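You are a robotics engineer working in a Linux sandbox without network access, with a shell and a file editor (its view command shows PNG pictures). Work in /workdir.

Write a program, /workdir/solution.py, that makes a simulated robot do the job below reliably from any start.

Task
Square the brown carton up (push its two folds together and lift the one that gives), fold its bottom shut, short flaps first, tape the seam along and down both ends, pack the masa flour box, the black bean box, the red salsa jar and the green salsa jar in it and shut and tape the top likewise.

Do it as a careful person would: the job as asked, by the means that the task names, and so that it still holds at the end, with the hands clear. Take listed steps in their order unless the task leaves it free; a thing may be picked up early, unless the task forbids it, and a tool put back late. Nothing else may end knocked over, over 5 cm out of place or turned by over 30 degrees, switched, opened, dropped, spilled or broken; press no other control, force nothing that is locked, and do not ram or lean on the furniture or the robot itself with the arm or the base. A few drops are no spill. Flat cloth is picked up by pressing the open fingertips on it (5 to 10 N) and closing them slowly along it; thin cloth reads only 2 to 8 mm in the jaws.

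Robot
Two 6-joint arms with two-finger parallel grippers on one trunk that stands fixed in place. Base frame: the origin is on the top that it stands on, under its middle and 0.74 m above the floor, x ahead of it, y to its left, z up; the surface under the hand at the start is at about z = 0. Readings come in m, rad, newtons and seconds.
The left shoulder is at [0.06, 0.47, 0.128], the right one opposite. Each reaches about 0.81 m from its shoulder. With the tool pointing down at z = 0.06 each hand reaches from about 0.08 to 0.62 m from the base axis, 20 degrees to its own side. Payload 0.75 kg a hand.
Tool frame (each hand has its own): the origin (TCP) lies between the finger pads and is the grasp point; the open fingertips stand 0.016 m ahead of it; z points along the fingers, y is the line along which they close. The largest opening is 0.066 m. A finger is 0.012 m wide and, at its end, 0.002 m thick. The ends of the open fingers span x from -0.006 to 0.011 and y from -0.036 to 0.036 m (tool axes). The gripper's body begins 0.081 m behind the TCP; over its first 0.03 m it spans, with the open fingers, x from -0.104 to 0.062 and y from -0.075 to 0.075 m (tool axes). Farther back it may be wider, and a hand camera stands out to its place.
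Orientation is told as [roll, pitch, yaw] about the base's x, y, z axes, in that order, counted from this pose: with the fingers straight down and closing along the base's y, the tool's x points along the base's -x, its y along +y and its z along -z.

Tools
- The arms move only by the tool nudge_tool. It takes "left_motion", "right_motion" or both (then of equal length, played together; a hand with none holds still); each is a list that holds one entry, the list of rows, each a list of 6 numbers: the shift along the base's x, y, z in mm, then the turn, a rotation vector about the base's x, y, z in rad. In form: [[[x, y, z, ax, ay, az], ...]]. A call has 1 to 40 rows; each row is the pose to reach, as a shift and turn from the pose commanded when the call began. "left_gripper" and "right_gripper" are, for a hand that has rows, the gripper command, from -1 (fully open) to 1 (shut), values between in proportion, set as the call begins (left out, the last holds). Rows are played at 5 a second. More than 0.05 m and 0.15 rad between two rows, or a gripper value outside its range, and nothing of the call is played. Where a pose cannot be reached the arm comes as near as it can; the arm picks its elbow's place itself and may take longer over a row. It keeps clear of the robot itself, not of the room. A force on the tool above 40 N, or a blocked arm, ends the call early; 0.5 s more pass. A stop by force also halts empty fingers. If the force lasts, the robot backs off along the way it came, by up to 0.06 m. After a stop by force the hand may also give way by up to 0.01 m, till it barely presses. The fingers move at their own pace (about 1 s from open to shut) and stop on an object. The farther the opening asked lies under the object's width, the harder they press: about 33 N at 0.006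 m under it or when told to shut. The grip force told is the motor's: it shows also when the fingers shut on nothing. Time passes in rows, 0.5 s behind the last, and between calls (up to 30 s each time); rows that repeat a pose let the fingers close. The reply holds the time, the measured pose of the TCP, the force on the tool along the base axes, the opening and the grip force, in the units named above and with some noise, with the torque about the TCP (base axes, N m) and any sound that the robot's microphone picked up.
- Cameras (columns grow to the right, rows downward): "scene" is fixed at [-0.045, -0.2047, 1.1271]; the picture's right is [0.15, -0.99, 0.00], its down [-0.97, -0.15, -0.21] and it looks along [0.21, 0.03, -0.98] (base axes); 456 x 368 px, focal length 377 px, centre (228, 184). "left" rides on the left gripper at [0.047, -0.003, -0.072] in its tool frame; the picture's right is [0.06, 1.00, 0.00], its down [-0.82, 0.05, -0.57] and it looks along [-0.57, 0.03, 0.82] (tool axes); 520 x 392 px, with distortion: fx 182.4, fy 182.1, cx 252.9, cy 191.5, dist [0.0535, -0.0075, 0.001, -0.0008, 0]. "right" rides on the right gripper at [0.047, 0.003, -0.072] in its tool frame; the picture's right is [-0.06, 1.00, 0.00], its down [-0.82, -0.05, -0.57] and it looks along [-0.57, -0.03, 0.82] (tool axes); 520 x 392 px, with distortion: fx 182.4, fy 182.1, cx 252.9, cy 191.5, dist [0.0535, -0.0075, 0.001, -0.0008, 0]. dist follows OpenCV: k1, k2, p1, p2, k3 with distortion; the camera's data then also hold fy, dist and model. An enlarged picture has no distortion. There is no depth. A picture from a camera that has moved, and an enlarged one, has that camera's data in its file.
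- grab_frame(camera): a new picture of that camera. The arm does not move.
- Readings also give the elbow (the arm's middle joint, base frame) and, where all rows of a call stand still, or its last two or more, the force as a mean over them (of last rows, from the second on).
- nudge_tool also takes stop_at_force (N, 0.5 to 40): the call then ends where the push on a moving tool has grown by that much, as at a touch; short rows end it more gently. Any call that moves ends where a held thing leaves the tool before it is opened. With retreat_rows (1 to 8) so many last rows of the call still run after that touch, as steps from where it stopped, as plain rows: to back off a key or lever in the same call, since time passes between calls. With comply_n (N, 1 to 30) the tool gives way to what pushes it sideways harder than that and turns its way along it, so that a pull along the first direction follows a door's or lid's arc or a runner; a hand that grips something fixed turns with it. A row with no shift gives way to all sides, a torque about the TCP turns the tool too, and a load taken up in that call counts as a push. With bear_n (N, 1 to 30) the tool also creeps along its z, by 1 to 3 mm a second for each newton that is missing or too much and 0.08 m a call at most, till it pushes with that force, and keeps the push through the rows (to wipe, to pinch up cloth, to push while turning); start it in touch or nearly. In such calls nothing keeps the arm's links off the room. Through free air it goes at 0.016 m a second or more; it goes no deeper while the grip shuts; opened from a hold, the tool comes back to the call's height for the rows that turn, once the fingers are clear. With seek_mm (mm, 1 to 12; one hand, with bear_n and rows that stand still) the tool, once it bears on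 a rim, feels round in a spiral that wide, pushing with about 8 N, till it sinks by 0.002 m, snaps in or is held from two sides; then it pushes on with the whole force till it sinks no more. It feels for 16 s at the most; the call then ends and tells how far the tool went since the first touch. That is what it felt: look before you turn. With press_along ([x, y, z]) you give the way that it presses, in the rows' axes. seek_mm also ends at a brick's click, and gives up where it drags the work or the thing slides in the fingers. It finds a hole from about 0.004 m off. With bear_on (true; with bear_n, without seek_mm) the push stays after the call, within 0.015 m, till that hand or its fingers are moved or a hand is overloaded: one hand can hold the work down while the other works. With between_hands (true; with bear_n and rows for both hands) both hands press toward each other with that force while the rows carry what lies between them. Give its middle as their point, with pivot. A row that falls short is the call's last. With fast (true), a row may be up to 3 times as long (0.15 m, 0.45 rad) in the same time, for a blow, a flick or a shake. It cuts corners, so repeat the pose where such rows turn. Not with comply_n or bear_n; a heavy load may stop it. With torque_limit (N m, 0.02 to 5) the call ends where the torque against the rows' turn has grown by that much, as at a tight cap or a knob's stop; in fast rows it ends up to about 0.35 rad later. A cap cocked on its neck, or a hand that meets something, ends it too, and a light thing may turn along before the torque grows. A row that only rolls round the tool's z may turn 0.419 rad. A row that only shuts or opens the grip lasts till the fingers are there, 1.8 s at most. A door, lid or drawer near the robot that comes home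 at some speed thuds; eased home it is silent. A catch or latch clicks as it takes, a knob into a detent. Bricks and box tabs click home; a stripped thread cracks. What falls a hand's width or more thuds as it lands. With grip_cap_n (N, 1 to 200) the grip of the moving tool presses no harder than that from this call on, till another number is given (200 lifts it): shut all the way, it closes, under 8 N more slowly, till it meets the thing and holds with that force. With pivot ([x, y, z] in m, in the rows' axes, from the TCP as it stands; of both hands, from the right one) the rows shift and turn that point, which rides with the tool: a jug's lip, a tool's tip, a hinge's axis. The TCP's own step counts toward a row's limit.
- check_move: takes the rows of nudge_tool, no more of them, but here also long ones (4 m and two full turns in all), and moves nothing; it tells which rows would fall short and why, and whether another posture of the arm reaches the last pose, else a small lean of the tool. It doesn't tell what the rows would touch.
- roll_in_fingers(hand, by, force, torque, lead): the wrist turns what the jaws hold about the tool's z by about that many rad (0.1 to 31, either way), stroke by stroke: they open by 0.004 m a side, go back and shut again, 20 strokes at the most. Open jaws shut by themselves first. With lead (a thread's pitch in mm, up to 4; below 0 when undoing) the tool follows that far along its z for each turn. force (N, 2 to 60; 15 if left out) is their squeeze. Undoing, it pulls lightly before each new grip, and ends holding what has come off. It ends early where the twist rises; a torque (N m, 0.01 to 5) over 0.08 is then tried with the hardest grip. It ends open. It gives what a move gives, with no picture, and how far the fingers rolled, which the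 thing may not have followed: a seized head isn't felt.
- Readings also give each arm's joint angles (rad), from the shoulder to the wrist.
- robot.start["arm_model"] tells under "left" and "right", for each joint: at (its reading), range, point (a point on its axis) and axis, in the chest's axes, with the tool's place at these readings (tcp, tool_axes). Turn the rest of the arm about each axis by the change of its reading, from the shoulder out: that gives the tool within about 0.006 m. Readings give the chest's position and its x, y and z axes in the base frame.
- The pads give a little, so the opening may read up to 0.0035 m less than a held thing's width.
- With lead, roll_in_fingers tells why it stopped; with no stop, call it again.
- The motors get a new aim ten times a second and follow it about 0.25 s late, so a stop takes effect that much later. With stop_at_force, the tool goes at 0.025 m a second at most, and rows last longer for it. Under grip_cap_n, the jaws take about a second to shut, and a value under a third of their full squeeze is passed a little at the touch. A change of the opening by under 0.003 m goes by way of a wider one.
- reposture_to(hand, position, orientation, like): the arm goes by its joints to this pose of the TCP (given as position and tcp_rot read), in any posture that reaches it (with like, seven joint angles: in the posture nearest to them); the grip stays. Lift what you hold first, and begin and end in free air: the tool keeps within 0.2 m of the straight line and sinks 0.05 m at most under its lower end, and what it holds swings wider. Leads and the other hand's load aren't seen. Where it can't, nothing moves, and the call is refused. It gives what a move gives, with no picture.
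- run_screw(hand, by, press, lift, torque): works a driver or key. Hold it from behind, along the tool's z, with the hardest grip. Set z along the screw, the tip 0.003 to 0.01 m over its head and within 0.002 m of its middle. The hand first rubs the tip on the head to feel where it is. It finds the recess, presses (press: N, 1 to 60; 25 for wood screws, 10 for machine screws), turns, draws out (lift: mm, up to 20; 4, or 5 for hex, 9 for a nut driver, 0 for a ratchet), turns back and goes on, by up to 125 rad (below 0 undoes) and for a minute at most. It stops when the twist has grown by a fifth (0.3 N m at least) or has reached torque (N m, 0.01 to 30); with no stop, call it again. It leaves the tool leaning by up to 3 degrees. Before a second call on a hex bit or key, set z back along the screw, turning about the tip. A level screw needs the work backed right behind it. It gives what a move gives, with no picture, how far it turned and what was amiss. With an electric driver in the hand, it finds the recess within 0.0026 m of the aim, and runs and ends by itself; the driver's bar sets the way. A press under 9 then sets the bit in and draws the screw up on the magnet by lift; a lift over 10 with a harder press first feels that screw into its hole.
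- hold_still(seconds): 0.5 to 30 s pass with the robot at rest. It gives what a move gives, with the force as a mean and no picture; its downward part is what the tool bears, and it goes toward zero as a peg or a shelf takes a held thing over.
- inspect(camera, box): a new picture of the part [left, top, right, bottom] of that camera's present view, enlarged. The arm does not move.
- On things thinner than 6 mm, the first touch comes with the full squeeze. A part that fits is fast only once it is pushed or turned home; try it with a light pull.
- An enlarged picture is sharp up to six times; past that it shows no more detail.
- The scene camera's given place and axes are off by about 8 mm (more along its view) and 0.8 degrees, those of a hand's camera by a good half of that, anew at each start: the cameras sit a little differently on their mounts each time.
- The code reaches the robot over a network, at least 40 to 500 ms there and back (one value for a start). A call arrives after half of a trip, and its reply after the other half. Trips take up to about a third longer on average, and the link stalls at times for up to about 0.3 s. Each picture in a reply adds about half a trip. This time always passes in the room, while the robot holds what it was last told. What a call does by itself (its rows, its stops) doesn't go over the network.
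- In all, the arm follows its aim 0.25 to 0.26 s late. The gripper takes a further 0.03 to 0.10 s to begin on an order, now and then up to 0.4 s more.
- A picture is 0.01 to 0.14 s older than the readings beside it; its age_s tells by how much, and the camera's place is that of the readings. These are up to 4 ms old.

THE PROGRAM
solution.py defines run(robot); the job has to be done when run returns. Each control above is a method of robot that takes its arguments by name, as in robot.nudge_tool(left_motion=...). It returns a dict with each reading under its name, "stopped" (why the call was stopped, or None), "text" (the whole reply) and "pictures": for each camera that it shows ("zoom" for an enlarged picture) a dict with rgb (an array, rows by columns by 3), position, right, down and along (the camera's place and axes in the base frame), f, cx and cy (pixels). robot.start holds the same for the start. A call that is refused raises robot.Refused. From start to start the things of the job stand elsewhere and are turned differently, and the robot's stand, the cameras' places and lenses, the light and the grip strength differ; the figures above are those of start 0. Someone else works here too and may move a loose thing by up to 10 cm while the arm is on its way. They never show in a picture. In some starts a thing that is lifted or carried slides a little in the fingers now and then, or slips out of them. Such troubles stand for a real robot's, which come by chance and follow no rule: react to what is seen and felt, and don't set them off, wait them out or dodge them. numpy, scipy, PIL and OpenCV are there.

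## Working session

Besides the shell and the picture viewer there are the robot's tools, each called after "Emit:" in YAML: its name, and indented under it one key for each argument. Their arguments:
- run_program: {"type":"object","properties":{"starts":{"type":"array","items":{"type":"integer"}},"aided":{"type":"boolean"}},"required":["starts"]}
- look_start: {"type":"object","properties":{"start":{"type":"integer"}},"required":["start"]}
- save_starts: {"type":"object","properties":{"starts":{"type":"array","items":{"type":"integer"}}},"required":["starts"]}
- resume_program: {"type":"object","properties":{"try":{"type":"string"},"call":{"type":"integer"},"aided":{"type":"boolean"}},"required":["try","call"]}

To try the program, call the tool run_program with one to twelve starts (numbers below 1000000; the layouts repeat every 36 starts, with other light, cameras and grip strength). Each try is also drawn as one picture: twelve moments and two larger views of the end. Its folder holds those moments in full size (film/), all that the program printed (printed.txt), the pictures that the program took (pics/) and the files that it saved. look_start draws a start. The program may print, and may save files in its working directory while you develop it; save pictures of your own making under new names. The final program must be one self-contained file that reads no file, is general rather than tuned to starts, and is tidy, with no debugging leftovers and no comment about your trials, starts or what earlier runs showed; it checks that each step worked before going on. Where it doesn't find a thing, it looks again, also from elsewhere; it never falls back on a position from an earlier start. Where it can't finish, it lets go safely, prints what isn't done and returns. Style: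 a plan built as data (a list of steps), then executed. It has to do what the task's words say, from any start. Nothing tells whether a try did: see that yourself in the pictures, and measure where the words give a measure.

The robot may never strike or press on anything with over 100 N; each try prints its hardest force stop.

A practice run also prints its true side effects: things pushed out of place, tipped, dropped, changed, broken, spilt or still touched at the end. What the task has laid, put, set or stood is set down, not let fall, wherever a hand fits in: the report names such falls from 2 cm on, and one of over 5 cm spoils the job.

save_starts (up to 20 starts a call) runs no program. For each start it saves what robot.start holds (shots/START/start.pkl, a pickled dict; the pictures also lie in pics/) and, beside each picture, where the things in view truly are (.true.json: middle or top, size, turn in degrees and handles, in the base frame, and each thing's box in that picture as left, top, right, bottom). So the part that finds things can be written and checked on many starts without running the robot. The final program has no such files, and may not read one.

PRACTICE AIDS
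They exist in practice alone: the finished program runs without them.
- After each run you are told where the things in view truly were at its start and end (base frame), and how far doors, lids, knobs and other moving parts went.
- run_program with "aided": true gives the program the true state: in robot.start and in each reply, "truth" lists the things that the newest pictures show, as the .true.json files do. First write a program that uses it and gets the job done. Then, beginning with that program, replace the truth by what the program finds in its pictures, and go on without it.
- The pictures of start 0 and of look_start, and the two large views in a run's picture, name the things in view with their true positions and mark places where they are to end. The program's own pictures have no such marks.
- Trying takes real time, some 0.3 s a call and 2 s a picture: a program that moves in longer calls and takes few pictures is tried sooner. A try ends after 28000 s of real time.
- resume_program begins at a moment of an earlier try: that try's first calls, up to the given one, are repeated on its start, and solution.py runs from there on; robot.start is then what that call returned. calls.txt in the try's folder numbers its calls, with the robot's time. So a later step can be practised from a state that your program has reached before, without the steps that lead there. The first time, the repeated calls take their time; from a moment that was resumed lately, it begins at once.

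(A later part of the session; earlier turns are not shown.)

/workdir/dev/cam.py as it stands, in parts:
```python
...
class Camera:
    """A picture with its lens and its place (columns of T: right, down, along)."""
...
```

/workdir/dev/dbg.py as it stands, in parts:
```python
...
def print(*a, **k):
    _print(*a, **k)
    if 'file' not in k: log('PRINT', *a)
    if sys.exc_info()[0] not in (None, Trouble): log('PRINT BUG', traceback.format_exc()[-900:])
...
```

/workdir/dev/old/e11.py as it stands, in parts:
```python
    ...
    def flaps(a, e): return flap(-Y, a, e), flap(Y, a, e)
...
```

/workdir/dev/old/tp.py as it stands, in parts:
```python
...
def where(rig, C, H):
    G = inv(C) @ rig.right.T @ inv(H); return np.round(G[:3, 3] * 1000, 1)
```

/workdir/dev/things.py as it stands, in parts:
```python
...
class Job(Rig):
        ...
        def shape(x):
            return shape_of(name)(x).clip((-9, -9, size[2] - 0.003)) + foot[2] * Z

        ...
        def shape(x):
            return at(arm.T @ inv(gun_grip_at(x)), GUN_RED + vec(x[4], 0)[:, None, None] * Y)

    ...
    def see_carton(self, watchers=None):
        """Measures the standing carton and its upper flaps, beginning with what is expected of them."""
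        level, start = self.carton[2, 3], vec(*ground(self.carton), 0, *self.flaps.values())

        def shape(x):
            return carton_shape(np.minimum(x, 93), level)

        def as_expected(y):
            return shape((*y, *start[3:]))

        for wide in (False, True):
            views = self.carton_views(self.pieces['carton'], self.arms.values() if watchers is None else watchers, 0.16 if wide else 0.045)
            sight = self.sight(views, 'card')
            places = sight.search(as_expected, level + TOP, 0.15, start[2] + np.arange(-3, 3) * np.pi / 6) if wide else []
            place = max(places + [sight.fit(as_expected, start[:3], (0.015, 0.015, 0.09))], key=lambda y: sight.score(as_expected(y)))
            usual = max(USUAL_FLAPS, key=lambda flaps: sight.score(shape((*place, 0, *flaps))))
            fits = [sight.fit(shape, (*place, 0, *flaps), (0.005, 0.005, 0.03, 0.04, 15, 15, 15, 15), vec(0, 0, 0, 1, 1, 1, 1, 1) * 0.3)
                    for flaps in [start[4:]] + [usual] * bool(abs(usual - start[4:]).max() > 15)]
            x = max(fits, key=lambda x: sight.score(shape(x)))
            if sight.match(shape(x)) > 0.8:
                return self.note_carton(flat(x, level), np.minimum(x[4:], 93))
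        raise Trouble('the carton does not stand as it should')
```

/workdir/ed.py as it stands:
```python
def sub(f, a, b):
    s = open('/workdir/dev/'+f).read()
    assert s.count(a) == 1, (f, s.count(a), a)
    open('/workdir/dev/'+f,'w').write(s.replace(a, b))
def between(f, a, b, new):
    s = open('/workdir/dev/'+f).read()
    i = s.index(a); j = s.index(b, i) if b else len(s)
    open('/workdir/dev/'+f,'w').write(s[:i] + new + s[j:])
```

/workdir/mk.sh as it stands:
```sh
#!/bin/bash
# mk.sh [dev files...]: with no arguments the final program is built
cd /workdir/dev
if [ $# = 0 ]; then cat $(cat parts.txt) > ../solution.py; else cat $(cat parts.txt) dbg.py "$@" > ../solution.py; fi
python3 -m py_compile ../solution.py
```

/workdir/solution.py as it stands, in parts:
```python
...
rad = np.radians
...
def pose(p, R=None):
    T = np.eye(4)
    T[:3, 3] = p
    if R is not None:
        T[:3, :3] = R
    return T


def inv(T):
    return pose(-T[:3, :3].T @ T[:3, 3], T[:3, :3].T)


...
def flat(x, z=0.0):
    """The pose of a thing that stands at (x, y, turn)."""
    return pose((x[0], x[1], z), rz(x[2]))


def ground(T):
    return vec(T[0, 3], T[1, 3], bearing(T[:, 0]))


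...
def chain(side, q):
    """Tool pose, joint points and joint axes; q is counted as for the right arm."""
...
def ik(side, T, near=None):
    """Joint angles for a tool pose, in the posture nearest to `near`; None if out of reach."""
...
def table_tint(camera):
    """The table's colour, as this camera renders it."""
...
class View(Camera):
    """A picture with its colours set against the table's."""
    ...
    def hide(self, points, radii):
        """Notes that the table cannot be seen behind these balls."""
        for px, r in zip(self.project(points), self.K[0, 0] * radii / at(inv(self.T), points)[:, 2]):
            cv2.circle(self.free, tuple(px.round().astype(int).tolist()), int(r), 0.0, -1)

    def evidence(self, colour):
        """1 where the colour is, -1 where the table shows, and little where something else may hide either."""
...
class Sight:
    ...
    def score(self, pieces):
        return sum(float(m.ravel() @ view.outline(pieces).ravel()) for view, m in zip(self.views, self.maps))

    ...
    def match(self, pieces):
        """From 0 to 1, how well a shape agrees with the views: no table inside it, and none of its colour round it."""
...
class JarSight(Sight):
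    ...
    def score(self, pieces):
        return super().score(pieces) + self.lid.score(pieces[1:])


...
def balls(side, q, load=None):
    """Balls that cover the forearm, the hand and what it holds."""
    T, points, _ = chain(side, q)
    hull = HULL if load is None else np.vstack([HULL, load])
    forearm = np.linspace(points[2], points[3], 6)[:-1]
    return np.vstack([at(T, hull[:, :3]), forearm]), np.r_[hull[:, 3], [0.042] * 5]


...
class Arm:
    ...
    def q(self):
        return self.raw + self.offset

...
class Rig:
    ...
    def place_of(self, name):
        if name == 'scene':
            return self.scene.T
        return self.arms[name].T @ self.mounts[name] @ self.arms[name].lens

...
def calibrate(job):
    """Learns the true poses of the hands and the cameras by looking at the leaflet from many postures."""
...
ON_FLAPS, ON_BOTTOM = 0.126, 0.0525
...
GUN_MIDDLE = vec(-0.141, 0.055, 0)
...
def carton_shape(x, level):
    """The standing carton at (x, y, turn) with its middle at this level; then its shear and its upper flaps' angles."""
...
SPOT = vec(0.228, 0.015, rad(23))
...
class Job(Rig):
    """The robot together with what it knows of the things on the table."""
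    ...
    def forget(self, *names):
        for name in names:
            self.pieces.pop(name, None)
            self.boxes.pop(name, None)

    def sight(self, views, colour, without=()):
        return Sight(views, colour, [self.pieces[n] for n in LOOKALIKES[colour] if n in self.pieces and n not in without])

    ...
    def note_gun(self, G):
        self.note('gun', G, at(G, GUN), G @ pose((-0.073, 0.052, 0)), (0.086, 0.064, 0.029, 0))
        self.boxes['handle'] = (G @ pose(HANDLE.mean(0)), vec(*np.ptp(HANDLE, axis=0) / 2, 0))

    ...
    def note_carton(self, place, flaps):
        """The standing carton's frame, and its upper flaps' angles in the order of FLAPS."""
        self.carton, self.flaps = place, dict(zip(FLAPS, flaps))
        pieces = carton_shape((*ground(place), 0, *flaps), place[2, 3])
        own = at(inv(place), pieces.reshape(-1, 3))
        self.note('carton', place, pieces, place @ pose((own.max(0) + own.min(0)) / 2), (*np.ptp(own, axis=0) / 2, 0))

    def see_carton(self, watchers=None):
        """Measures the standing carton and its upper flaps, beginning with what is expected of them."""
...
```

View /workdir/tmp/m.png

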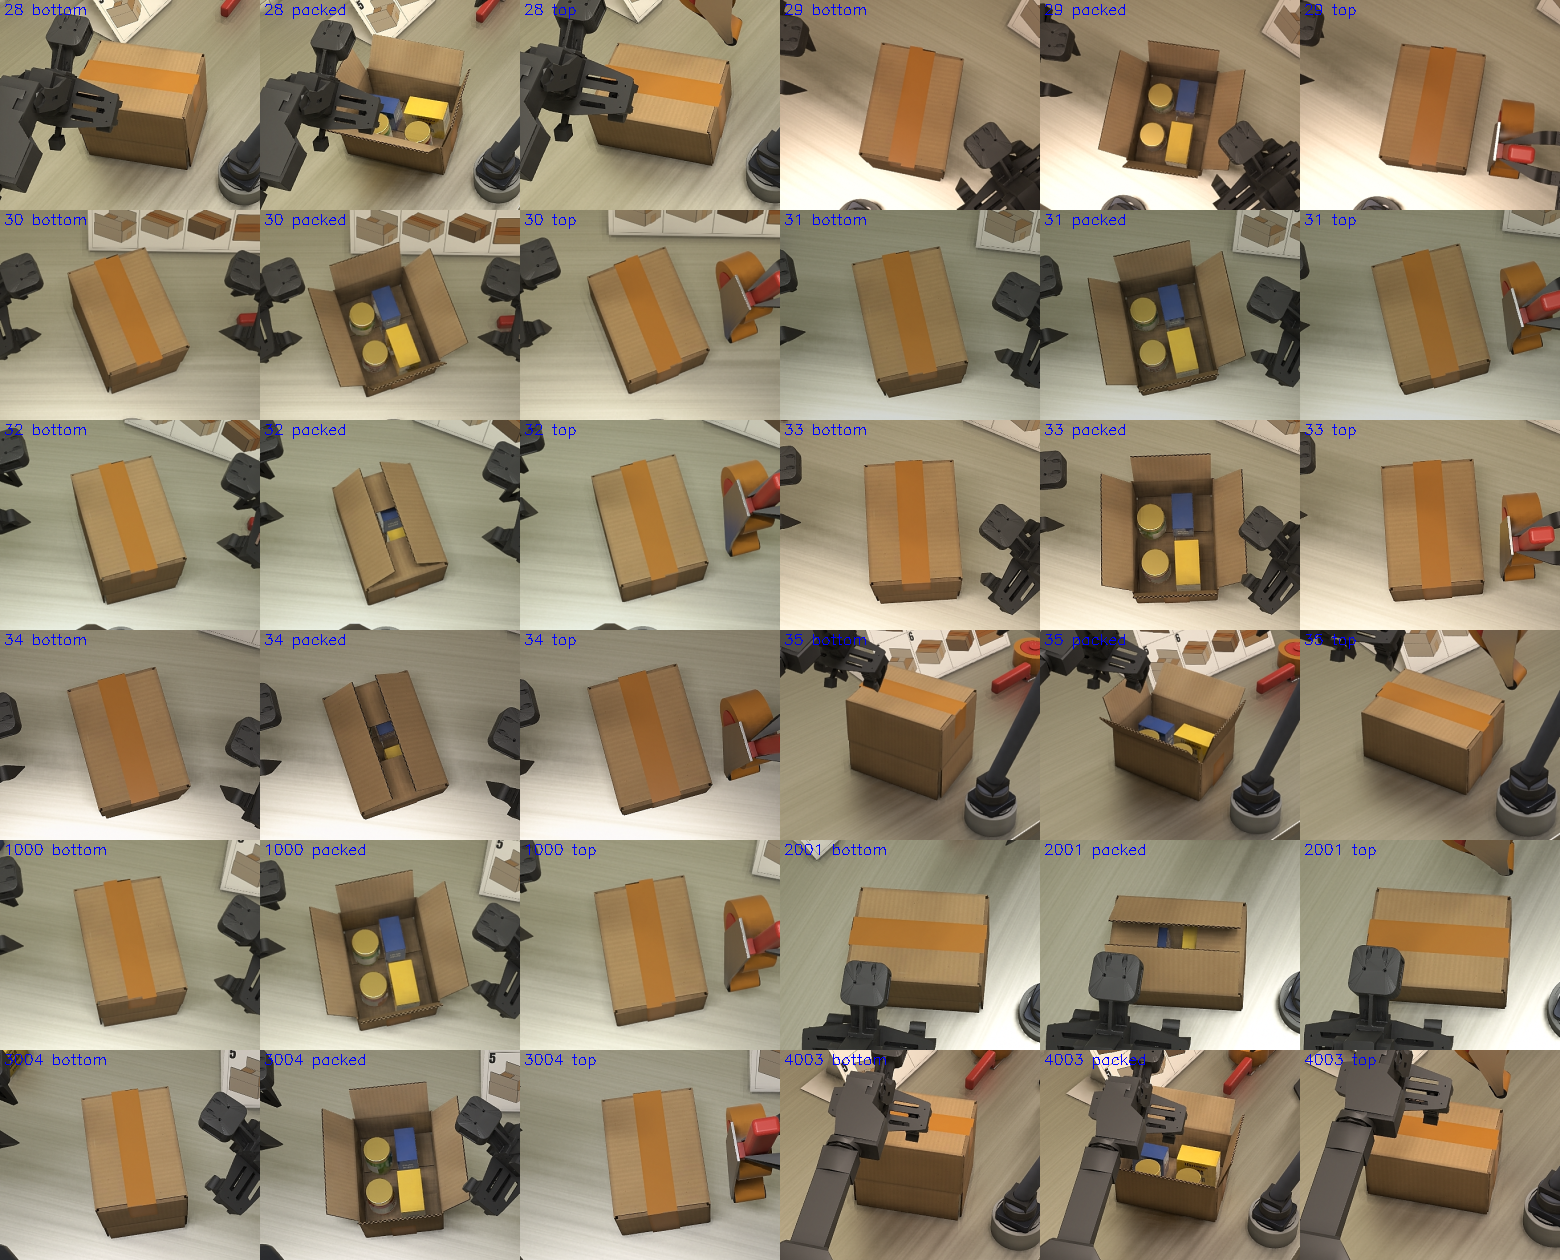

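```bash
cd /workdir && cmp solution.py tmp/solution_100.py && echo same
```

```text
same
```

```bash
cd /workdir && cat > tmp/chk2.py <<'E'
import glob, json, cv2, numpy as np, os
def load(s):
    P = {int(os.path.basename(f).split('_')[0]): (json.load(open(f))['position'], f[:-5] + '.png') for f in glob.glob(f'runs/100_start{s}/pics/*_zoom.json')}
    sc = sorted(n for n in P if P[n][0][2] > 0.9)
    return P, [n for n in sc if n + 1 in P and n + 2 in P]
ims = []
def add(P, n, tag):
    im = cv2.resize(cv2.imread(P[n][1]), (240, 190), interpolation=cv2.INTER_AREA)
    cv2.putText(im, f'{tag} {n}', (3, 14), 0, 0.5, (255, 0, 0), 1); ims.append(im)
for s, n in ((32, 595), (34, 594), (2001, 624)):
    P, t = load(s); add(P, max(k for k in t if k < n), s)
P, t = load(4003)
ns = [n for n in sorted(P) if 489 < n < 671]
print(len(ns), [k for k in t if 480 < k < 680])
for n in ns: add(P, n, 4003)
while len(ims) % 6: ims.append(np.zeros_like(ims[0]))
cv2.imwrite('tmp/m2.png', np.vstack([np.hstack(ims[i:i + 6]) for i in range(0, len(ims), 6)]))
E
python3 tmp/chk2.py
```

```text
32 [486, 506, 528, 539, 552, 564, 569, 671]
```

View /workdir/tmp/m2.png

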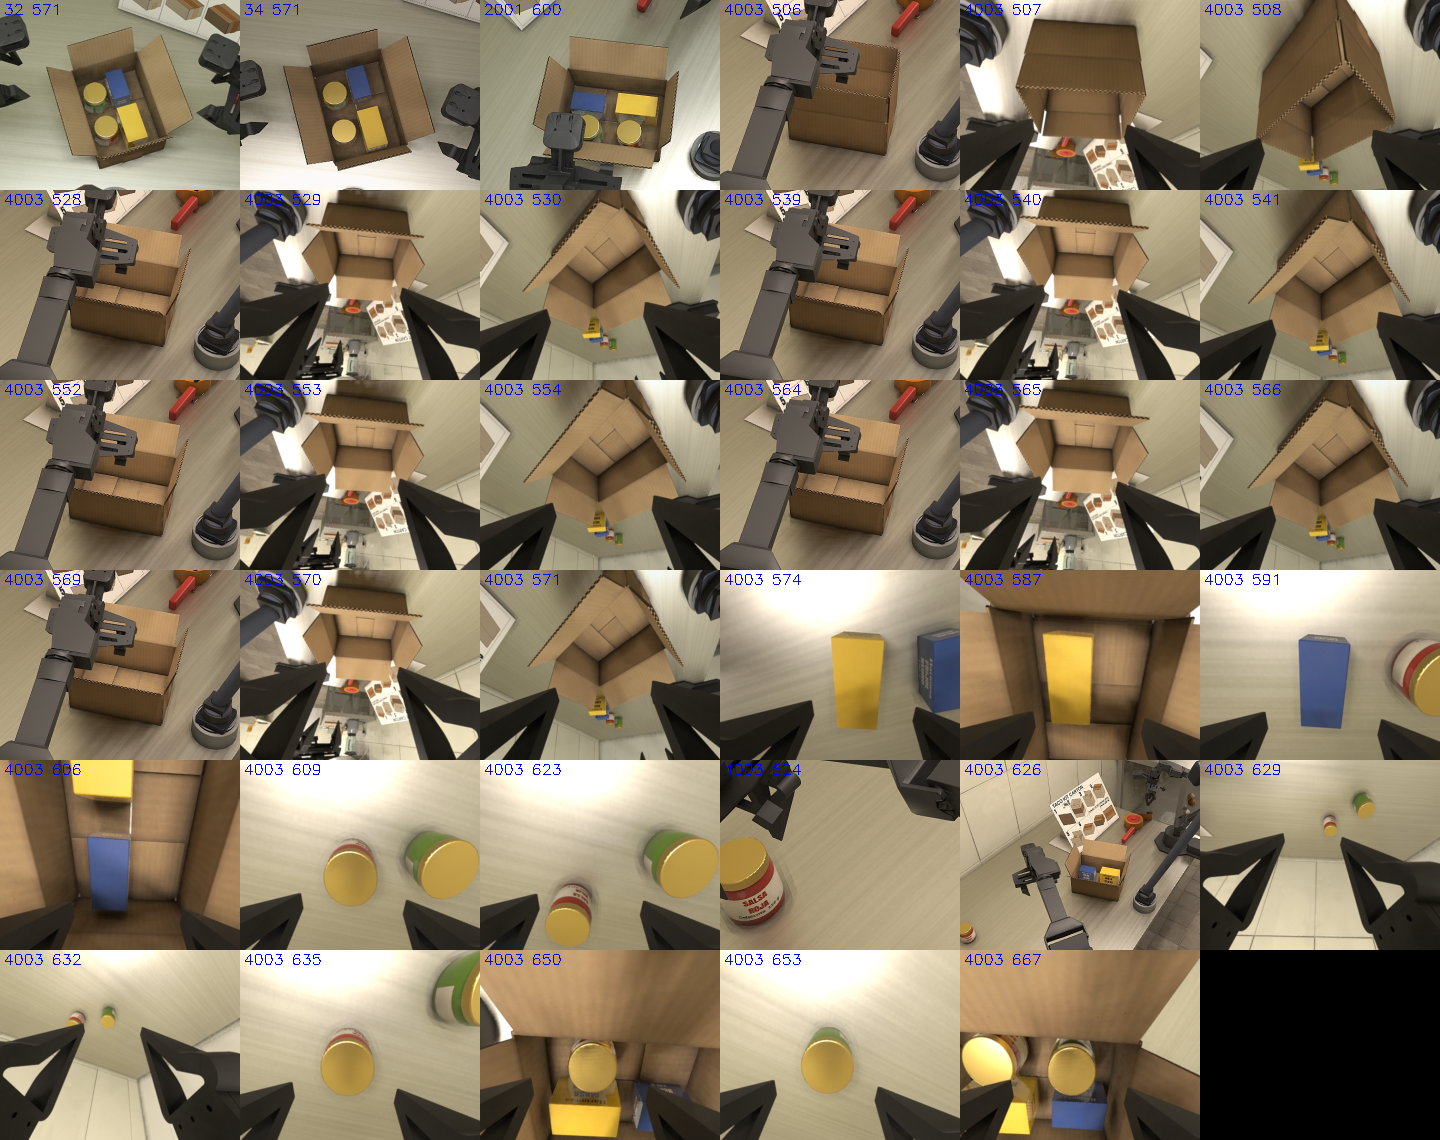

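```bash
cd /workdir; for d in runs/089_* runs/097_* runs/099_*; do echo -n "${d#runs/}: "; grep "SEE see_carton" $d/log.txt | grep -E "(backT|frontT)=-[34]" | sed -E 's/.*flaps \[[-0-9]+, [-0-9]+, ([-0-9]+), ([-0-9]+)\].*/(\1,\2)/' | tr '\n' ' '; grep "SEE see_carton" $d/log.txt | grep -E "(backT|frontT)=-[34]" | head -1 | grep -oE "(backT|frontT)=[-0-9]+" | tr '\n' ' '; echo; done
```

```text
089_start12: (-42,-39) (-41,-39) (-41,-39) backT=-40 frontT=-41 
089_start15: (-41,-38) (-41,-39) backT=-40 frontT=-41 
089_start16: (-41,-37) (-41,-37) backT=-40 frontT=-40 
089_start17: (-40,-40) (-40,-40) backT=-39 frontT=-40 
089_start40: (-42,-40) (-41,-41) (6,-40) (5,-40) backT=-40 frontT=-41 
089_start42: (-45,-41) (-46,-41) backT=-41 frontT=-42 
089_start53: (-39,-39) (-39,-38) backT=-39 frontT=-40 
089_start6: (-44,-42) (-45,-42) (-44,-43) backT=-42 frontT=-42 
097_start108: (-42,-38) (-42,-38) backT=-40 frontT=-41 
097_start109: (-41,-37) (-40,-38) backT=-39 frontT=-39 
097_start110: (-40,-38) (-40,-39) (-40,-38) backT=-38 frontT=-41 
097_start111: (-40,-34) (-41,-33) backT=-39 frontT=-40 
097_start113: (-41,-39) (-41,-40) (-41,-40) backT=-40 frontT=-41 
097_start115: (-40,-39) (-41,-39) (-41,-39) (-41,-39) backT=-39 frontT=-41 
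097_start116: (-41,-39) (-41,-40) backT=-39 frontT=-41 
097_start117: (-40,-41) (-40,-41) (-40,-41) backT=-40 frontT=-41 
097_start118: (-41,-38) (-40,-39) (-39,-39) backT=-39 frontT=-40 
097_start119: (-40,-39) (-40,-40) backT=-40 frontT=-40 
097_start121: (-42,-41) (-43,-41) backT=-41 frontT=-42 
097_start27: (-41,-38) (-42,-38) (-41,-38) backT=-40 frontT=-41 
099_start113: (-42,-38) (-42,-39) backT=-40 frontT=-41 
099_start120: (-43,-39) (-42,-39) (-43,-39) backT=-40 frontT=-42 
099_start122: (-41,-39) (-41,-39) (-41,-39) backT=-39 frontT=-40 
099_start123: (-44,-39) (-44,-39) (-43,-39) backT=-40 frontT=-42 
099_start124: (-41,-37) (-41,-37) backT=-39 frontT=-41 
099_start125: (-40,-38) (-41,-37) backT=-39 frontT=-40 
099_start128: (-41,-40) (-41,-40) (-41,-40) backT=-39 frontT=-40 
099_start129: (-41,-39) (-41,-40) (-40,-39) backT=-39 frontT=-39 
099_start132: (-40,-39) (-41,-38) backT=-40 frontT=-41 
099_start23: (-43,-41) (-43,-41) backT=-40 frontT=-41 
099_start26: (-42,-39) (-42,-40) backT=-41 frontT=-42 
099_start27: (-42,-38) (-42,-39) backT=-40 frontT=-41 
```

```bash
cd /workdir && ls runs/100_start4003/pics | head -8; cat dev/cam.py; cat runs/100_start4003/pics/530_zoom.json; cat > tmp/ev.py <<'E'
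import sys, json; sys.path.insert(0, '/workdir')
from solution import *
from PIL import Image
def pic(name):
    f = 'runs/100_start4003/pics/' + name
    d = json.load(open(f + '.json')); d['rgb'] = np.array(Image.open(f + '.png').convert('RGB')); return d
tints = {c: table_tint(Camera(pic('000_' + c))) for c in ('scene', 'left', 'right')}
rows = []
for n in (528, 564):
    vs = [View(pic('%d_zoom' % (n + i)), tints[c]) for i, c in enumerate(tints)]
    if n == 528: rows.append(np.hstack([cv2.resize(v.rgb[..., ::-1], (480, 370)) for v in vs]))
    rows.append(np.hstack([cv2.cvtColor(cv2.resize(((v.evidence('card') + 1) * 127).astype(np.uint8), (480, 370)), cv2.COLOR_GRAY2BGR) for v in vs]))
cv2.imwrite('tmp/m2.png', np.vstack(rows))
E
python3 tmp/ev.py
```

```text
000_left.json
000_left.png
000_right.json
000_right.png
000_scene.json
000_scene.png
006_zoom.json
006_zoom.png


# ---- Pictures ----

class Camera:
    """A picture with its lens and its place (columns of T: right, down, along)."""

    def __init__(self, pic, T=None):
        self.rgb = pic.get('rgb')
        self.K = np.array([[pic['f'], 0, pic['cx']], [0, pic.get('fy', pic['f']), pic['cy']], [0, 0, 1]])
        self.dist = np.array(pic.get('dist', np.zeros(5)), float)
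        R = Rot.from_matrix(np.column_stack([pic['right'], pic['down'], pic['along']])).as_matrix()
        self.told = pose(pic['position'], R)
        self.T = self.told if T is None else T

    def project(self, points, T=None):
        p = at(inv(self.T if T is None else T), points)
        x, y = np.moveaxis(p[..., :2] / np.maximum(p[..., 2:], 1e-3), -1, 0)
        k1, k2, p1, p2, _ = self.dist
        r = np.minimum(x * x + y * y, 4.0)
        s = 1 + k1 * r + k2 * r * r
        u = x * s + 2 * p1 * x * y + p2 * (r + 2 * x * x)
        v = y * s + p1 * (r + 2 * y * y) + 2 * p2 * x * y
        return np.stack([self.K[0, 0] * u + self.K[0, 2], self.K[1, 1] * v + self.K[1, 2]], -1) - 0.5

    def local_rays(self, px):
        px = np.asarray(px, float) + 0.5
        n = cv2.undistortPointsIter(px.reshape(-1, 1, 2), self.K, self.dist, None, None, (3, 30, 1e-6)).reshape(px.shape)
        d = np.concatenate([n, np.ones(px.shape[:-1] + (1,))], -1)
        return d / np.linalg.norm(d, axis=-1, keepdims=True)

    def rays(self, px):
        return self.local_rays(px) @ self.T[:3, :3].T
{"position": [0.1575, -0.2237, 0.3512], "right": [-0.9501, 0.3032, -0.0729], "down": [0.0618, 0.4121, 0.909], "along": [0.3057, 0.8592, -0.4103], "f": 303.7, "cx": 261.5, "cy": 306.0, "age_s": 0.055}
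```

View /workdir/tmp/m2.png

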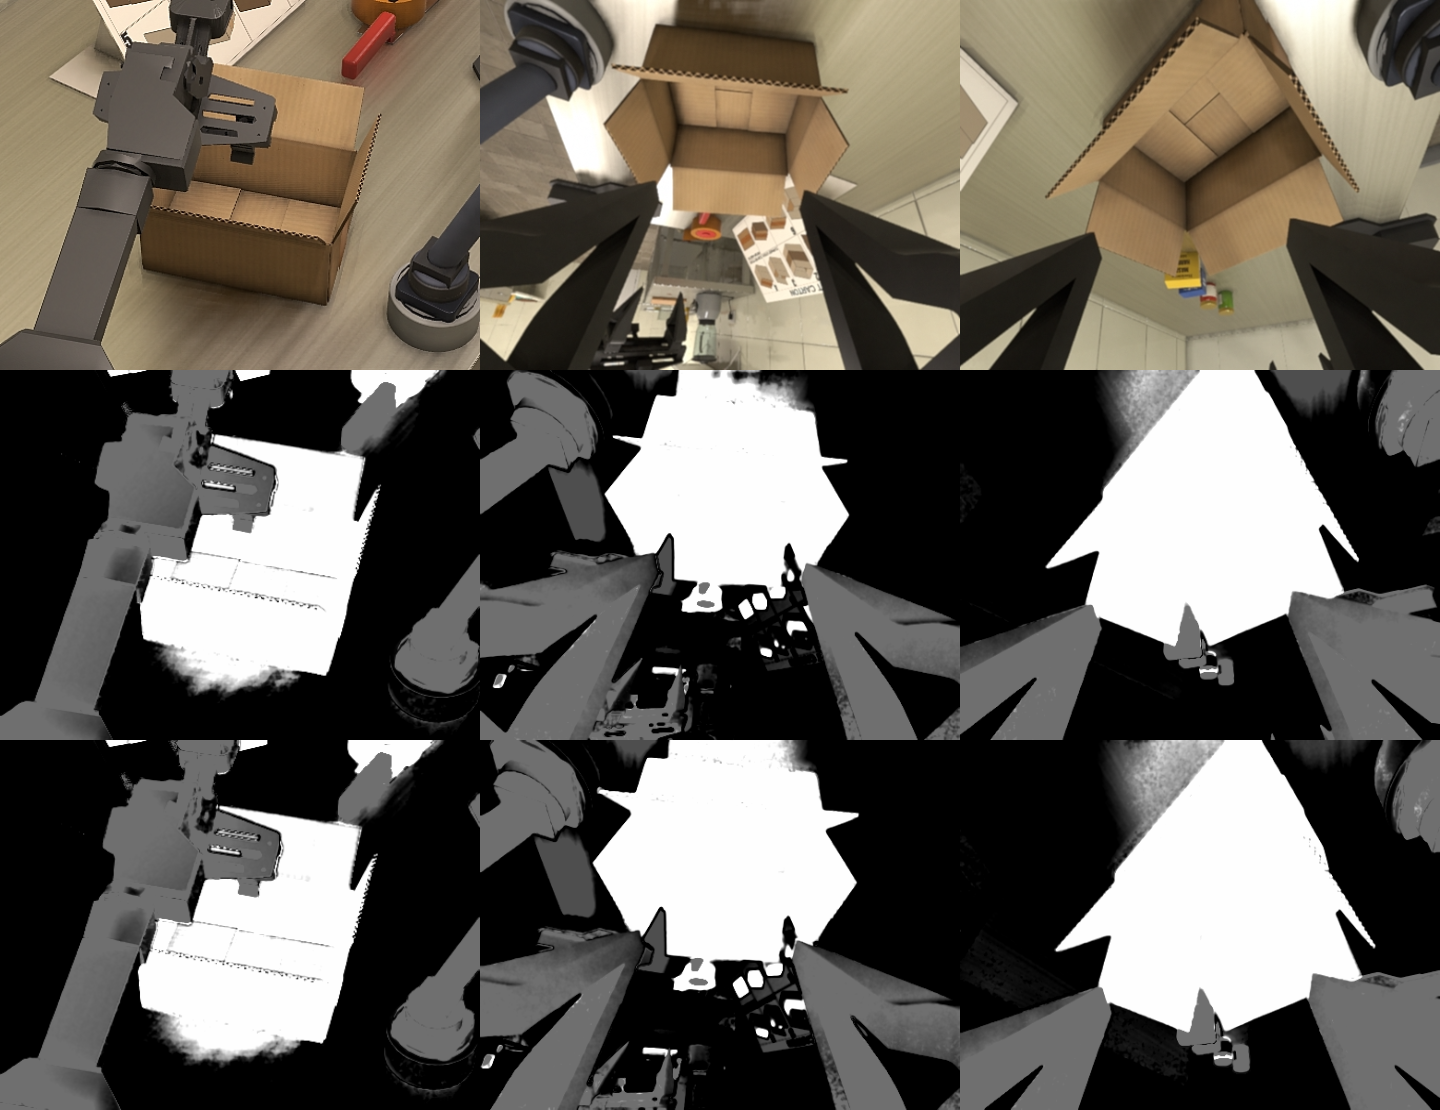

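```bash
cd /workdir && sed -n '/^def calibrate/,$p' dev/calib.py; grep -n "job\.\|rig\." dev/calib.py | head -40; sed -n '/^def ik/,/^def /p' dev/kin.py
```

```text
def calibrate(job):
    """Learns the true poses of the hands and the cameras by looking at the leaflet from many postures."""
    sheet, shots = sheet_pose(vec(0.54, -0.28, 0.13), unit(vec(-2, 0, 1))), []
    job.boxes['leaflet'] = (pose((0.68, -0.28, 0.04), ry(0.55)), vec(0.23, 0.31, 0.3, 0))
    job.boxes['unseen things'] = (pose((0.3, -0.15, 0)), vec(0.4, 0.45, 0.078, 0))
    job.rest()
    scene = job.look('scene', at(sheet, corners(0, vec(0.32, 0.22, 0.04))))
    for arm in (job.right, job.left):
        for i, (point, roll, off) in enumerate(VIEWS[arm.side]):
            q = ik(arm.side, pose(point, sighting(sheet[:3, 3] - point - 0.06 * Z, roll, off)))
            if margin(q) > 0.08:
                job.travel(arm, q)
                shots.append((arm, arm.raw, job.look(arm.side, at(sheet, corners(0, vec(0.27, 0.19, 0))))))
            if arm is job.right and i in (2, 6):
                found = locate_sheet(scene, [view for _, _, view in shots], sheet)
                sheet = sheet if found is None else found
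        job.rest()
    marks = adjust(job, job.look('scene', at(sheet, corners(0, vec(0.24, 0.18, 0)))), shots, sheet)
    normal = np.linalg.svd(marks - marks.mean(0))[2][2]
    sheet = sheet_pose(marks.mean(0), normal * np.sign(normal[2]))
    across = at(inv(sheet), marks)[:, 0]
    sheet = sheet @ pose(((across.min() + across.max()) / 2, (0.133 - sheet[2, 3]) / sheet[2, 1], 0.03))
    job.boxes['leaflet'] = (sheet, vec(0.215, 0.16, 0.03, 0))
    job.pieces['leaflet'] = np.array([at(sheet, corners((x, y, -0.03), vec(0.07, 0.08, 0))) for x in (-0.14, 0, 0.14) for y in (-0.08, 0.08)])
113:        return rig.scene.T @ twist(x[:6]), sheet @ twist(vec(0, 0, x[6], x[7], x[8], 0))
121:        k, mount = first[arm.side], rig.mounts[arm.side]
139:            if min(sum(u[0] is arm for u in used) for arm in rig.arms.values()) < least:
148:    rig.scene.T = frames(x)[0]
150:        arm = rig.arms[side]
174:    job.boxes['leaflet'] = (pose((0.68, -0.28, 0.04), ry(0.55)), vec(0.23, 0.31, 0.3, 0))
175:    job.boxes['unseen things'] = (pose((0.3, -0.15, 0)), vec(0.4, 0.45, 0.078, 0))
176:    job.rest()
177:    scene = job.look('scene', at(sheet, corners(0, vec(0.32, 0.22, 0.04))))
178:    for arm in (job.right, job.left):
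182:                job.travel(arm, q)
183:                shots.append((arm, arm.raw, job.look(arm.side, at(sheet, corners(0, vec(0.27, 0.19, 0))))))
184:            if arm is job.right and i in (2, 6):
187:        job.rest()
188:    marks = adjust(job, job.look('scene', at(sheet, corners(0, vec(0.24, 0.18, 0)))), shots, sheet)
193:    job.boxes['leaflet'] = (sheet, vec(0.215, 0.16, 0.03, 0))
194:    job.pieces['leaflet'] = np.array([at(sheet, corners((x, y, -0.03), vec(0.07, 0.08, 0))) for x in (-0.14, 0, 0.14) for y in (-0.08, 0.08)])
def ik(side, T, near=None):
    """Joint angles for a tool pose, in the posture nearest to `near`; None if out of reach."""
    w = T[:3, 3] - T[:3, 2] * HAND - SHOULDER[side]
    upper, lead = np.linalg.norm(UPPER), np.arctan2(UPPER[0], UPPER[2])
    r, d = np.hypot(w[0], w[1]), np.linalg.norm(w)
    c = (d * d - upper ** 2 - FORE ** 2) / (2 * upper * FORE)
    if abs(c) > 1:
        return None
    bend = np.arccos(c)
    q0 = bearing(w)
    q1 = np.arctan2(r, w[2]) - np.arctan2(FORE * np.sin(bend), upper + FORE * c) - lead
    q2 = bend + lead
    M = (rz(q0) @ ry(q1 + q2)).T @ T[:3, :3]
    q3, q4, q5 = np.arctan2(M[1, 2], M[0, 2]), np.arccos(np.clip(M[2, 2], -1, 1)), np.arctan2(M[2, 1], -M[2, 0])
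    both = [vec(q0, q1, q2, q3, q4, q5), vec(q0, q1, q2, wrap(q3 + np.pi), -q4, wrap(q5 + np.pi))]
    if near is None:
        return min(both, key=lambda q: abs(q[3]))
    for q in both:
        q[[3, 5]] = near[[3, 5]] + wrap(q[[3, 5]] - near[[3, 5]])
    return min(both, key=lambda q: np.abs(q - near).sum())


def postures(side, T):
```

```bash
cd /workdir && cat > tmp/rp.py <<'E'
import sys, json, glob, os, pickle; sys.path.insert(0, '/workdir')
from solution import *
from PIL import Image
np.set_printoptions(precision=3, suppress=True)
D = 'runs/100_start4003/pics/'
def pic(name):
    d = json.load(open(D + name + '.json')); d['rgb'] = np.array(Image.open(D + name + '.png').convert('RGB')); return d
class R: pass
R.start = pickle.load(open('shots/0/start.pkl', 'rb'))
job = Job(R)
job.lenses = {c: Camera(pic('000_' + c)) for c in ('scene', 'left', 'right')}; job.scene = job.lenses['scene']
job.tints = {c: table_tint(l) for c, l in job.lenses.items()}
queue = sorted(int(os.path.basename(f)[:3]) for f in glob.glob(D + '*_zoom.json'))
def travel(arm, q, *a, **k):
    if q.ndim == 1: arm.goal = q
def look(name, around):
    v = View(pic('%03d_zoom' % queue.pop(0)), job.tints[name])
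    assert (v.told[2, 3] > 0.9) == (name == 'scene')
    if name != 'scene':
        arm = job.arms[name]; arm.told = v.told @ inv(job.mounts[name]); arm.raw = ik(name, arm.told, arm.goal)
    else:
        for arm in job.arms.values():
            v.hide(*balls(arm.side, arm.goal)); v.hide(np.linspace(*chain(arm.side, arm.goal)[1][2:4], 12), 0.03)
    v.T = job.place_of(name); return v
job.travel, job.look = travel, look
calibrate(job); job.forget('unseen things')
job.note_gun(flat((0.313, -0.451, rad(-86)), 0.03) @ pose(-GUN_MIDDLE))
job.note_carton(flat(SPOT, ON_BOTTOM), (0, 0, 0, 0))
for n, fl in ((506, None), (528, (-21, -21, -36, -36)), (539, None), (552, (-18, -18, -36, -36)), (564, None), (569, None), (671, None)):
    if fl: job.note_carton(job.carton, fl)
    queue[:] = [n, n + 1, n + 2] * 2; job.see_carton(); print(n, ground(job.carton), np.round(list(job.flaps.values())))
    if n in (528, 564):
        queue[:] = [n, n + 1, n + 2]; vs = [look(c, 0) for c in job.lenses]
        for v in vs:
            s = job.sight([v], 'card'); f = list(job.flaps.values())
            sc = np.array([s.score(carton_shape((*ground(job.carton), 0, *f[:3], a), ON_BOTTOM)) for a in range(-60, 11, 5)]); print('   ', (sc - sc.max()).round().astype(int))
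E
timeout 400 python3 tmp/rp.py
```

```text
Traceback (most recent call last):
  File "/workdir/tmp/rp.py", line 26, in <module>
    calibrate(job); job.forget('unseen things')
    ~~~~~~~~~^^^^^
  File "/workdir/solution.py", line 889, in calibrate
    marks = adjust(job, job.look('scene', at(sheet, corners(0, vec(0.24, 0.18, 0)))), shots, sheet)
  File "/workdir/solution.py", line 841, in adjust
    raise Trouble('the leaflet was not seen well enough to calibrate on')
solution.Trouble: the leaflet was not seen well enough to calibrate on
```

Emit:
save_starts:
  starts: [4003]

```text
shots/4003: start.pkl, pics/000_scene.true.json, pics/000_right.true.json, pics/000_left.true.json
```

```bash
cd /workdir && sed -i "s#shots/0/start.pkl#shots/4003/start.pkl#" tmp/rp.py && timeout 400 python3 tmp/rp.py; sed -n 100,160p dev/calib.py
```

```text
    size, guesses = (700, 540), ((0, 0), (0.08, 0), (-0.08, 0), (0, 0.07), (0, -0.07))
    base = sheet_map(scene, sheet, size, 1300)
    model = smooth(scene, base)
    marks = cv2.goodFeaturesToTrack(model[50:-50, 50:-50], 170, 0.03, 17)[:, 0].astype(int) + 50
    return base[marks[:, 1], marks[:, 0]], [next(filter(None, (track(view, *by) for by in guesses)), None) for view in views]


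def adjust(rig, scene, shots, sheet):
    """Fits the joints' zero errors and the cameras' mounts to the views of the leaflet; returns its marks' places."""
    spread = np.r_[[0.008] * 3, [0.01] * 3, 1, 1, 1, np.tile(np.r_[[0.03] * 6, [0.003] * 3, [0.005] * 3], 2)]
    first, x = {'left': 9, 'right': 21}, np.zeros(33)

    def frames(x):
        return rig.scene.T @ twist(x[:6]), sheet @ twist(vec(0, 0, x[6], x[7], x[8], 0))

    def places(x):
        S, L = frames(x)
        d = rays @ S[:3, :3].T
        return S[:3, 3] + d * ((L[:3, 3] - S[:3, 3]) @ L[:3, 2] / (d @ L[:3, 2]))[:, None]

    def eye(x, arm, raw, view):
        k, mount = first[arm.side], rig.mounts[arm.side]
        return fk(arm.side, raw + x[k:k + 6]) @ mount @ twist(x[k + 6:k + 12]) @ inv(fk(arm.side, raw) @ mount) @ view.told

    def errors(x):
        P = places(x)
        return [(view.project(P[ids], eye(x, arm, raw, view)) - px).ravel() * 182 / view.K[0, 0] for arm, raw, view, ids, px in used]

    def misfit(x):
        return np.concatenate([e * 5.6 / np.sqrt(len(e)) for e in errors(x)] + [x / spread * 0.08])

    # Each round finds more marks, since it knows better where to look for them.
    for least in (1, 3, 5):
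        scene.T, plane = frames(x)
        for shot in shots:
            shot[2].T = eye(x, *shot)
        marks, seen = track_sheet(scene, [view for _, _, view in shots], plane)
        rays, used = scene.local_rays(marks), [shot + s for shot, s in zip(shots, seen) if s]
        for _ in shots:
            if min(sum(u[0] is arm for u in used) for arm in rig.arms.values()) < least:
                raise Trouble('the leaflet was not seen well enough to calibrate on')
            x = least_squares(misfit, x, loss='soft_l1', f_scale=0.2, x_scale=spread.clip(0, 0.03), max_nfev=25).x
            rms = [np.sqrt(np.mean(e * e)) for e in errors(x)]
            if max(rms) < 0.8:
                break
            del used[np.argmax(rms)]
    times = np.bincount(np.concatenate([u[3] for u in used]), minlength=len(marks))
    found = places(x)[times >= 3]
    rig.scene.T = frames(x)[0]
    for side, k in first.items():
        arm = rig.arms[side]
        arm.offset, arm.lens = x[k:k + 6], twist(x[k + 6:k + 12])
        arm.goal = arm.goal + arm.offset
    return found


# Where the hand stands, how it is rolled about its line of sight, and how far that line lies off the camera's axis.
VIEWS = {
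    'right': [((0.24, -0.30, 0.30), 0.0, -0.35), ((0.24, -0.42, 0.17), 0.5, 0.40), ((0.30, -0.20, 0.24), -0.4, 0.40),
              ((0.32, -0.09, 0.16), 0.5, 0.35), ((0.20, -0.10, 0.17), -0.5, -0.30), ((0.19, -0.22, 0.15), 0.1, 0.30),
              ((0.20, -0.38, 0.26), -0.3, -0.25)],
Traceback (most recent call last):
  File "/workdir/tmp/rp.py", line 26, in <module>
    calibrate(job); job.forget('unseen things')
    ~~~~~~~~~^^^^^
  File "/workdir/solution.py", line 889, in calibrate
    marks = adjust(job, job.look('scene', at(sheet, corners(0, vec(0.24, 0.18, 0)))), shots, sheet)
  File "/workdir/solution.py", line 841, in adjust
    raise Trouble('the leaflet was not seen well enough to calibrate on')
solution.Trouble: the leaflet was not seen well enough to calibrate on
```

```bash
cd /workdir && sed -i "s#    if q.ndim == 1: arm.goal = q#    if q.ndim == 1: arm.goal = arm.raw = q#" tmp/rp.py && timeout 400 python3 tmp/rp.py
```

```text
506 [0.232 0.014 0.39 ] [ 0.  3.  5. -1.]
528 [0.232 0.016 0.35 ] [-18. -14. -41. -38.]
    [-29 -23 -16 -10  -8  -9  -6  -1   0   0   0   0   0   0   0]
    [-2431 -1891 -1335  -774  -149  -166  -386  -358  -165     0     0     0
     0     0     0]
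    [ -974  -703  -427  -213   -82   -79   -64   -27     0   -93  -276  -532
  -912 -1339 -1915]
539 [0.232 0.015 0.349] [-18. -13. -41. -39.]
552 [0.232 0.016 0.334] [-18. -14. -43. -17.]
564 [0.232 0.016 0.343] [-18. -13. -43. -41.]
    [-29 -23 -15 -10  -8  -9  -7  -3   0   0   0   0   0   0   0]
    [-2895 -2139 -1249  -227     0  -634  -712  -714  -505  -260  -226  -226
  -226  -226  -226]
    [ -827  -525  -237   -55   -12   -46   -40   -27     0   -68  -262  -527
  -876 -1333 -1849]
569 [0.232 0.016 0.337] [-18. -13. -43. -41.]
671 [0.232 0.016 0.34 ] [-18. -12. -43. -41.]
```

```bash
cd /workdir && grep -h "SEE see_carton" runs/089_*/log.txt runs/097_*/log.txt runs/099_*/log.txt | sed -E 's/.*flaps \[[-0-9]+, [-0-9]+, ([-0-9]+), ([-0-9]+)\].*/\1\n\2/' | awk '$1<0 && $1>-38' | sort -n | uniq -c | tr '\n' ';'; echo
cat > tmp/p.py <<'E'
import sys; sys.path.insert(0,'/workdir')
from ed import *
sub('things.py', """            if sight.match(shape(x)) > 0.8:
                return self.note_carton(""", """            if sight.match(shape(x)) > 0.8:
                # A long flap that has been bent outward is seen edge-on, and may look steeper than it is.
                x[6:] = np.where(x[6:] < -13, np.minimum(x[6:], -36), x[6:])
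                return self.note_carton(""")
E
python3 tmp/p.py && ./mk.sh && diff solution.py tmp/solution_100.py; timeout 200 python3 dry.py 0 | tail -2; timeout 200 python3 tmp/rp.py | grep "^[0-9]"
```

```text
      6 -37;      1 -34;      1 -33;      6 -3;     36 -2;     47 -1;
1224,1225d1223
<                 # A long flap that has been bent outward is seen edge-on, and may look steeper than it is.
<                 x[6:] = np.where(x[6:] < -13, np.minimum(x[6:], -36), x[6:])
0 calls 508 time 1291 
[0, 59, 73, 147, 287, 302, 412, 511, 525, 671, 685, 721, 781, 813, 852, 898, 951, 1024, 1123, 1136, 1271, 1285]
506 [0.232 0.014 0.39 ] [ 0.  3.  5. -1.]
528 [0.232 0.016 0.35 ] [-18. -14. -41. -38.]
539 [0.232 0.015 0.349] [-18. -13. -41. -39.]
552 [0.232 0.016 0.334] [-18. -14. -43. -36.]
564 [0.232 0.016 0.344] [-18. -13. -43. -41.]
569 [0.232 0.017 0.338] [-18. -12. -43. -41.]
671 [0.231 0.016 0.334] [-18. -14. -43. -41.]
```

```bash
cd /workdir && cp solution.py tmp/solution_101.py
```

```text
(no output)
```

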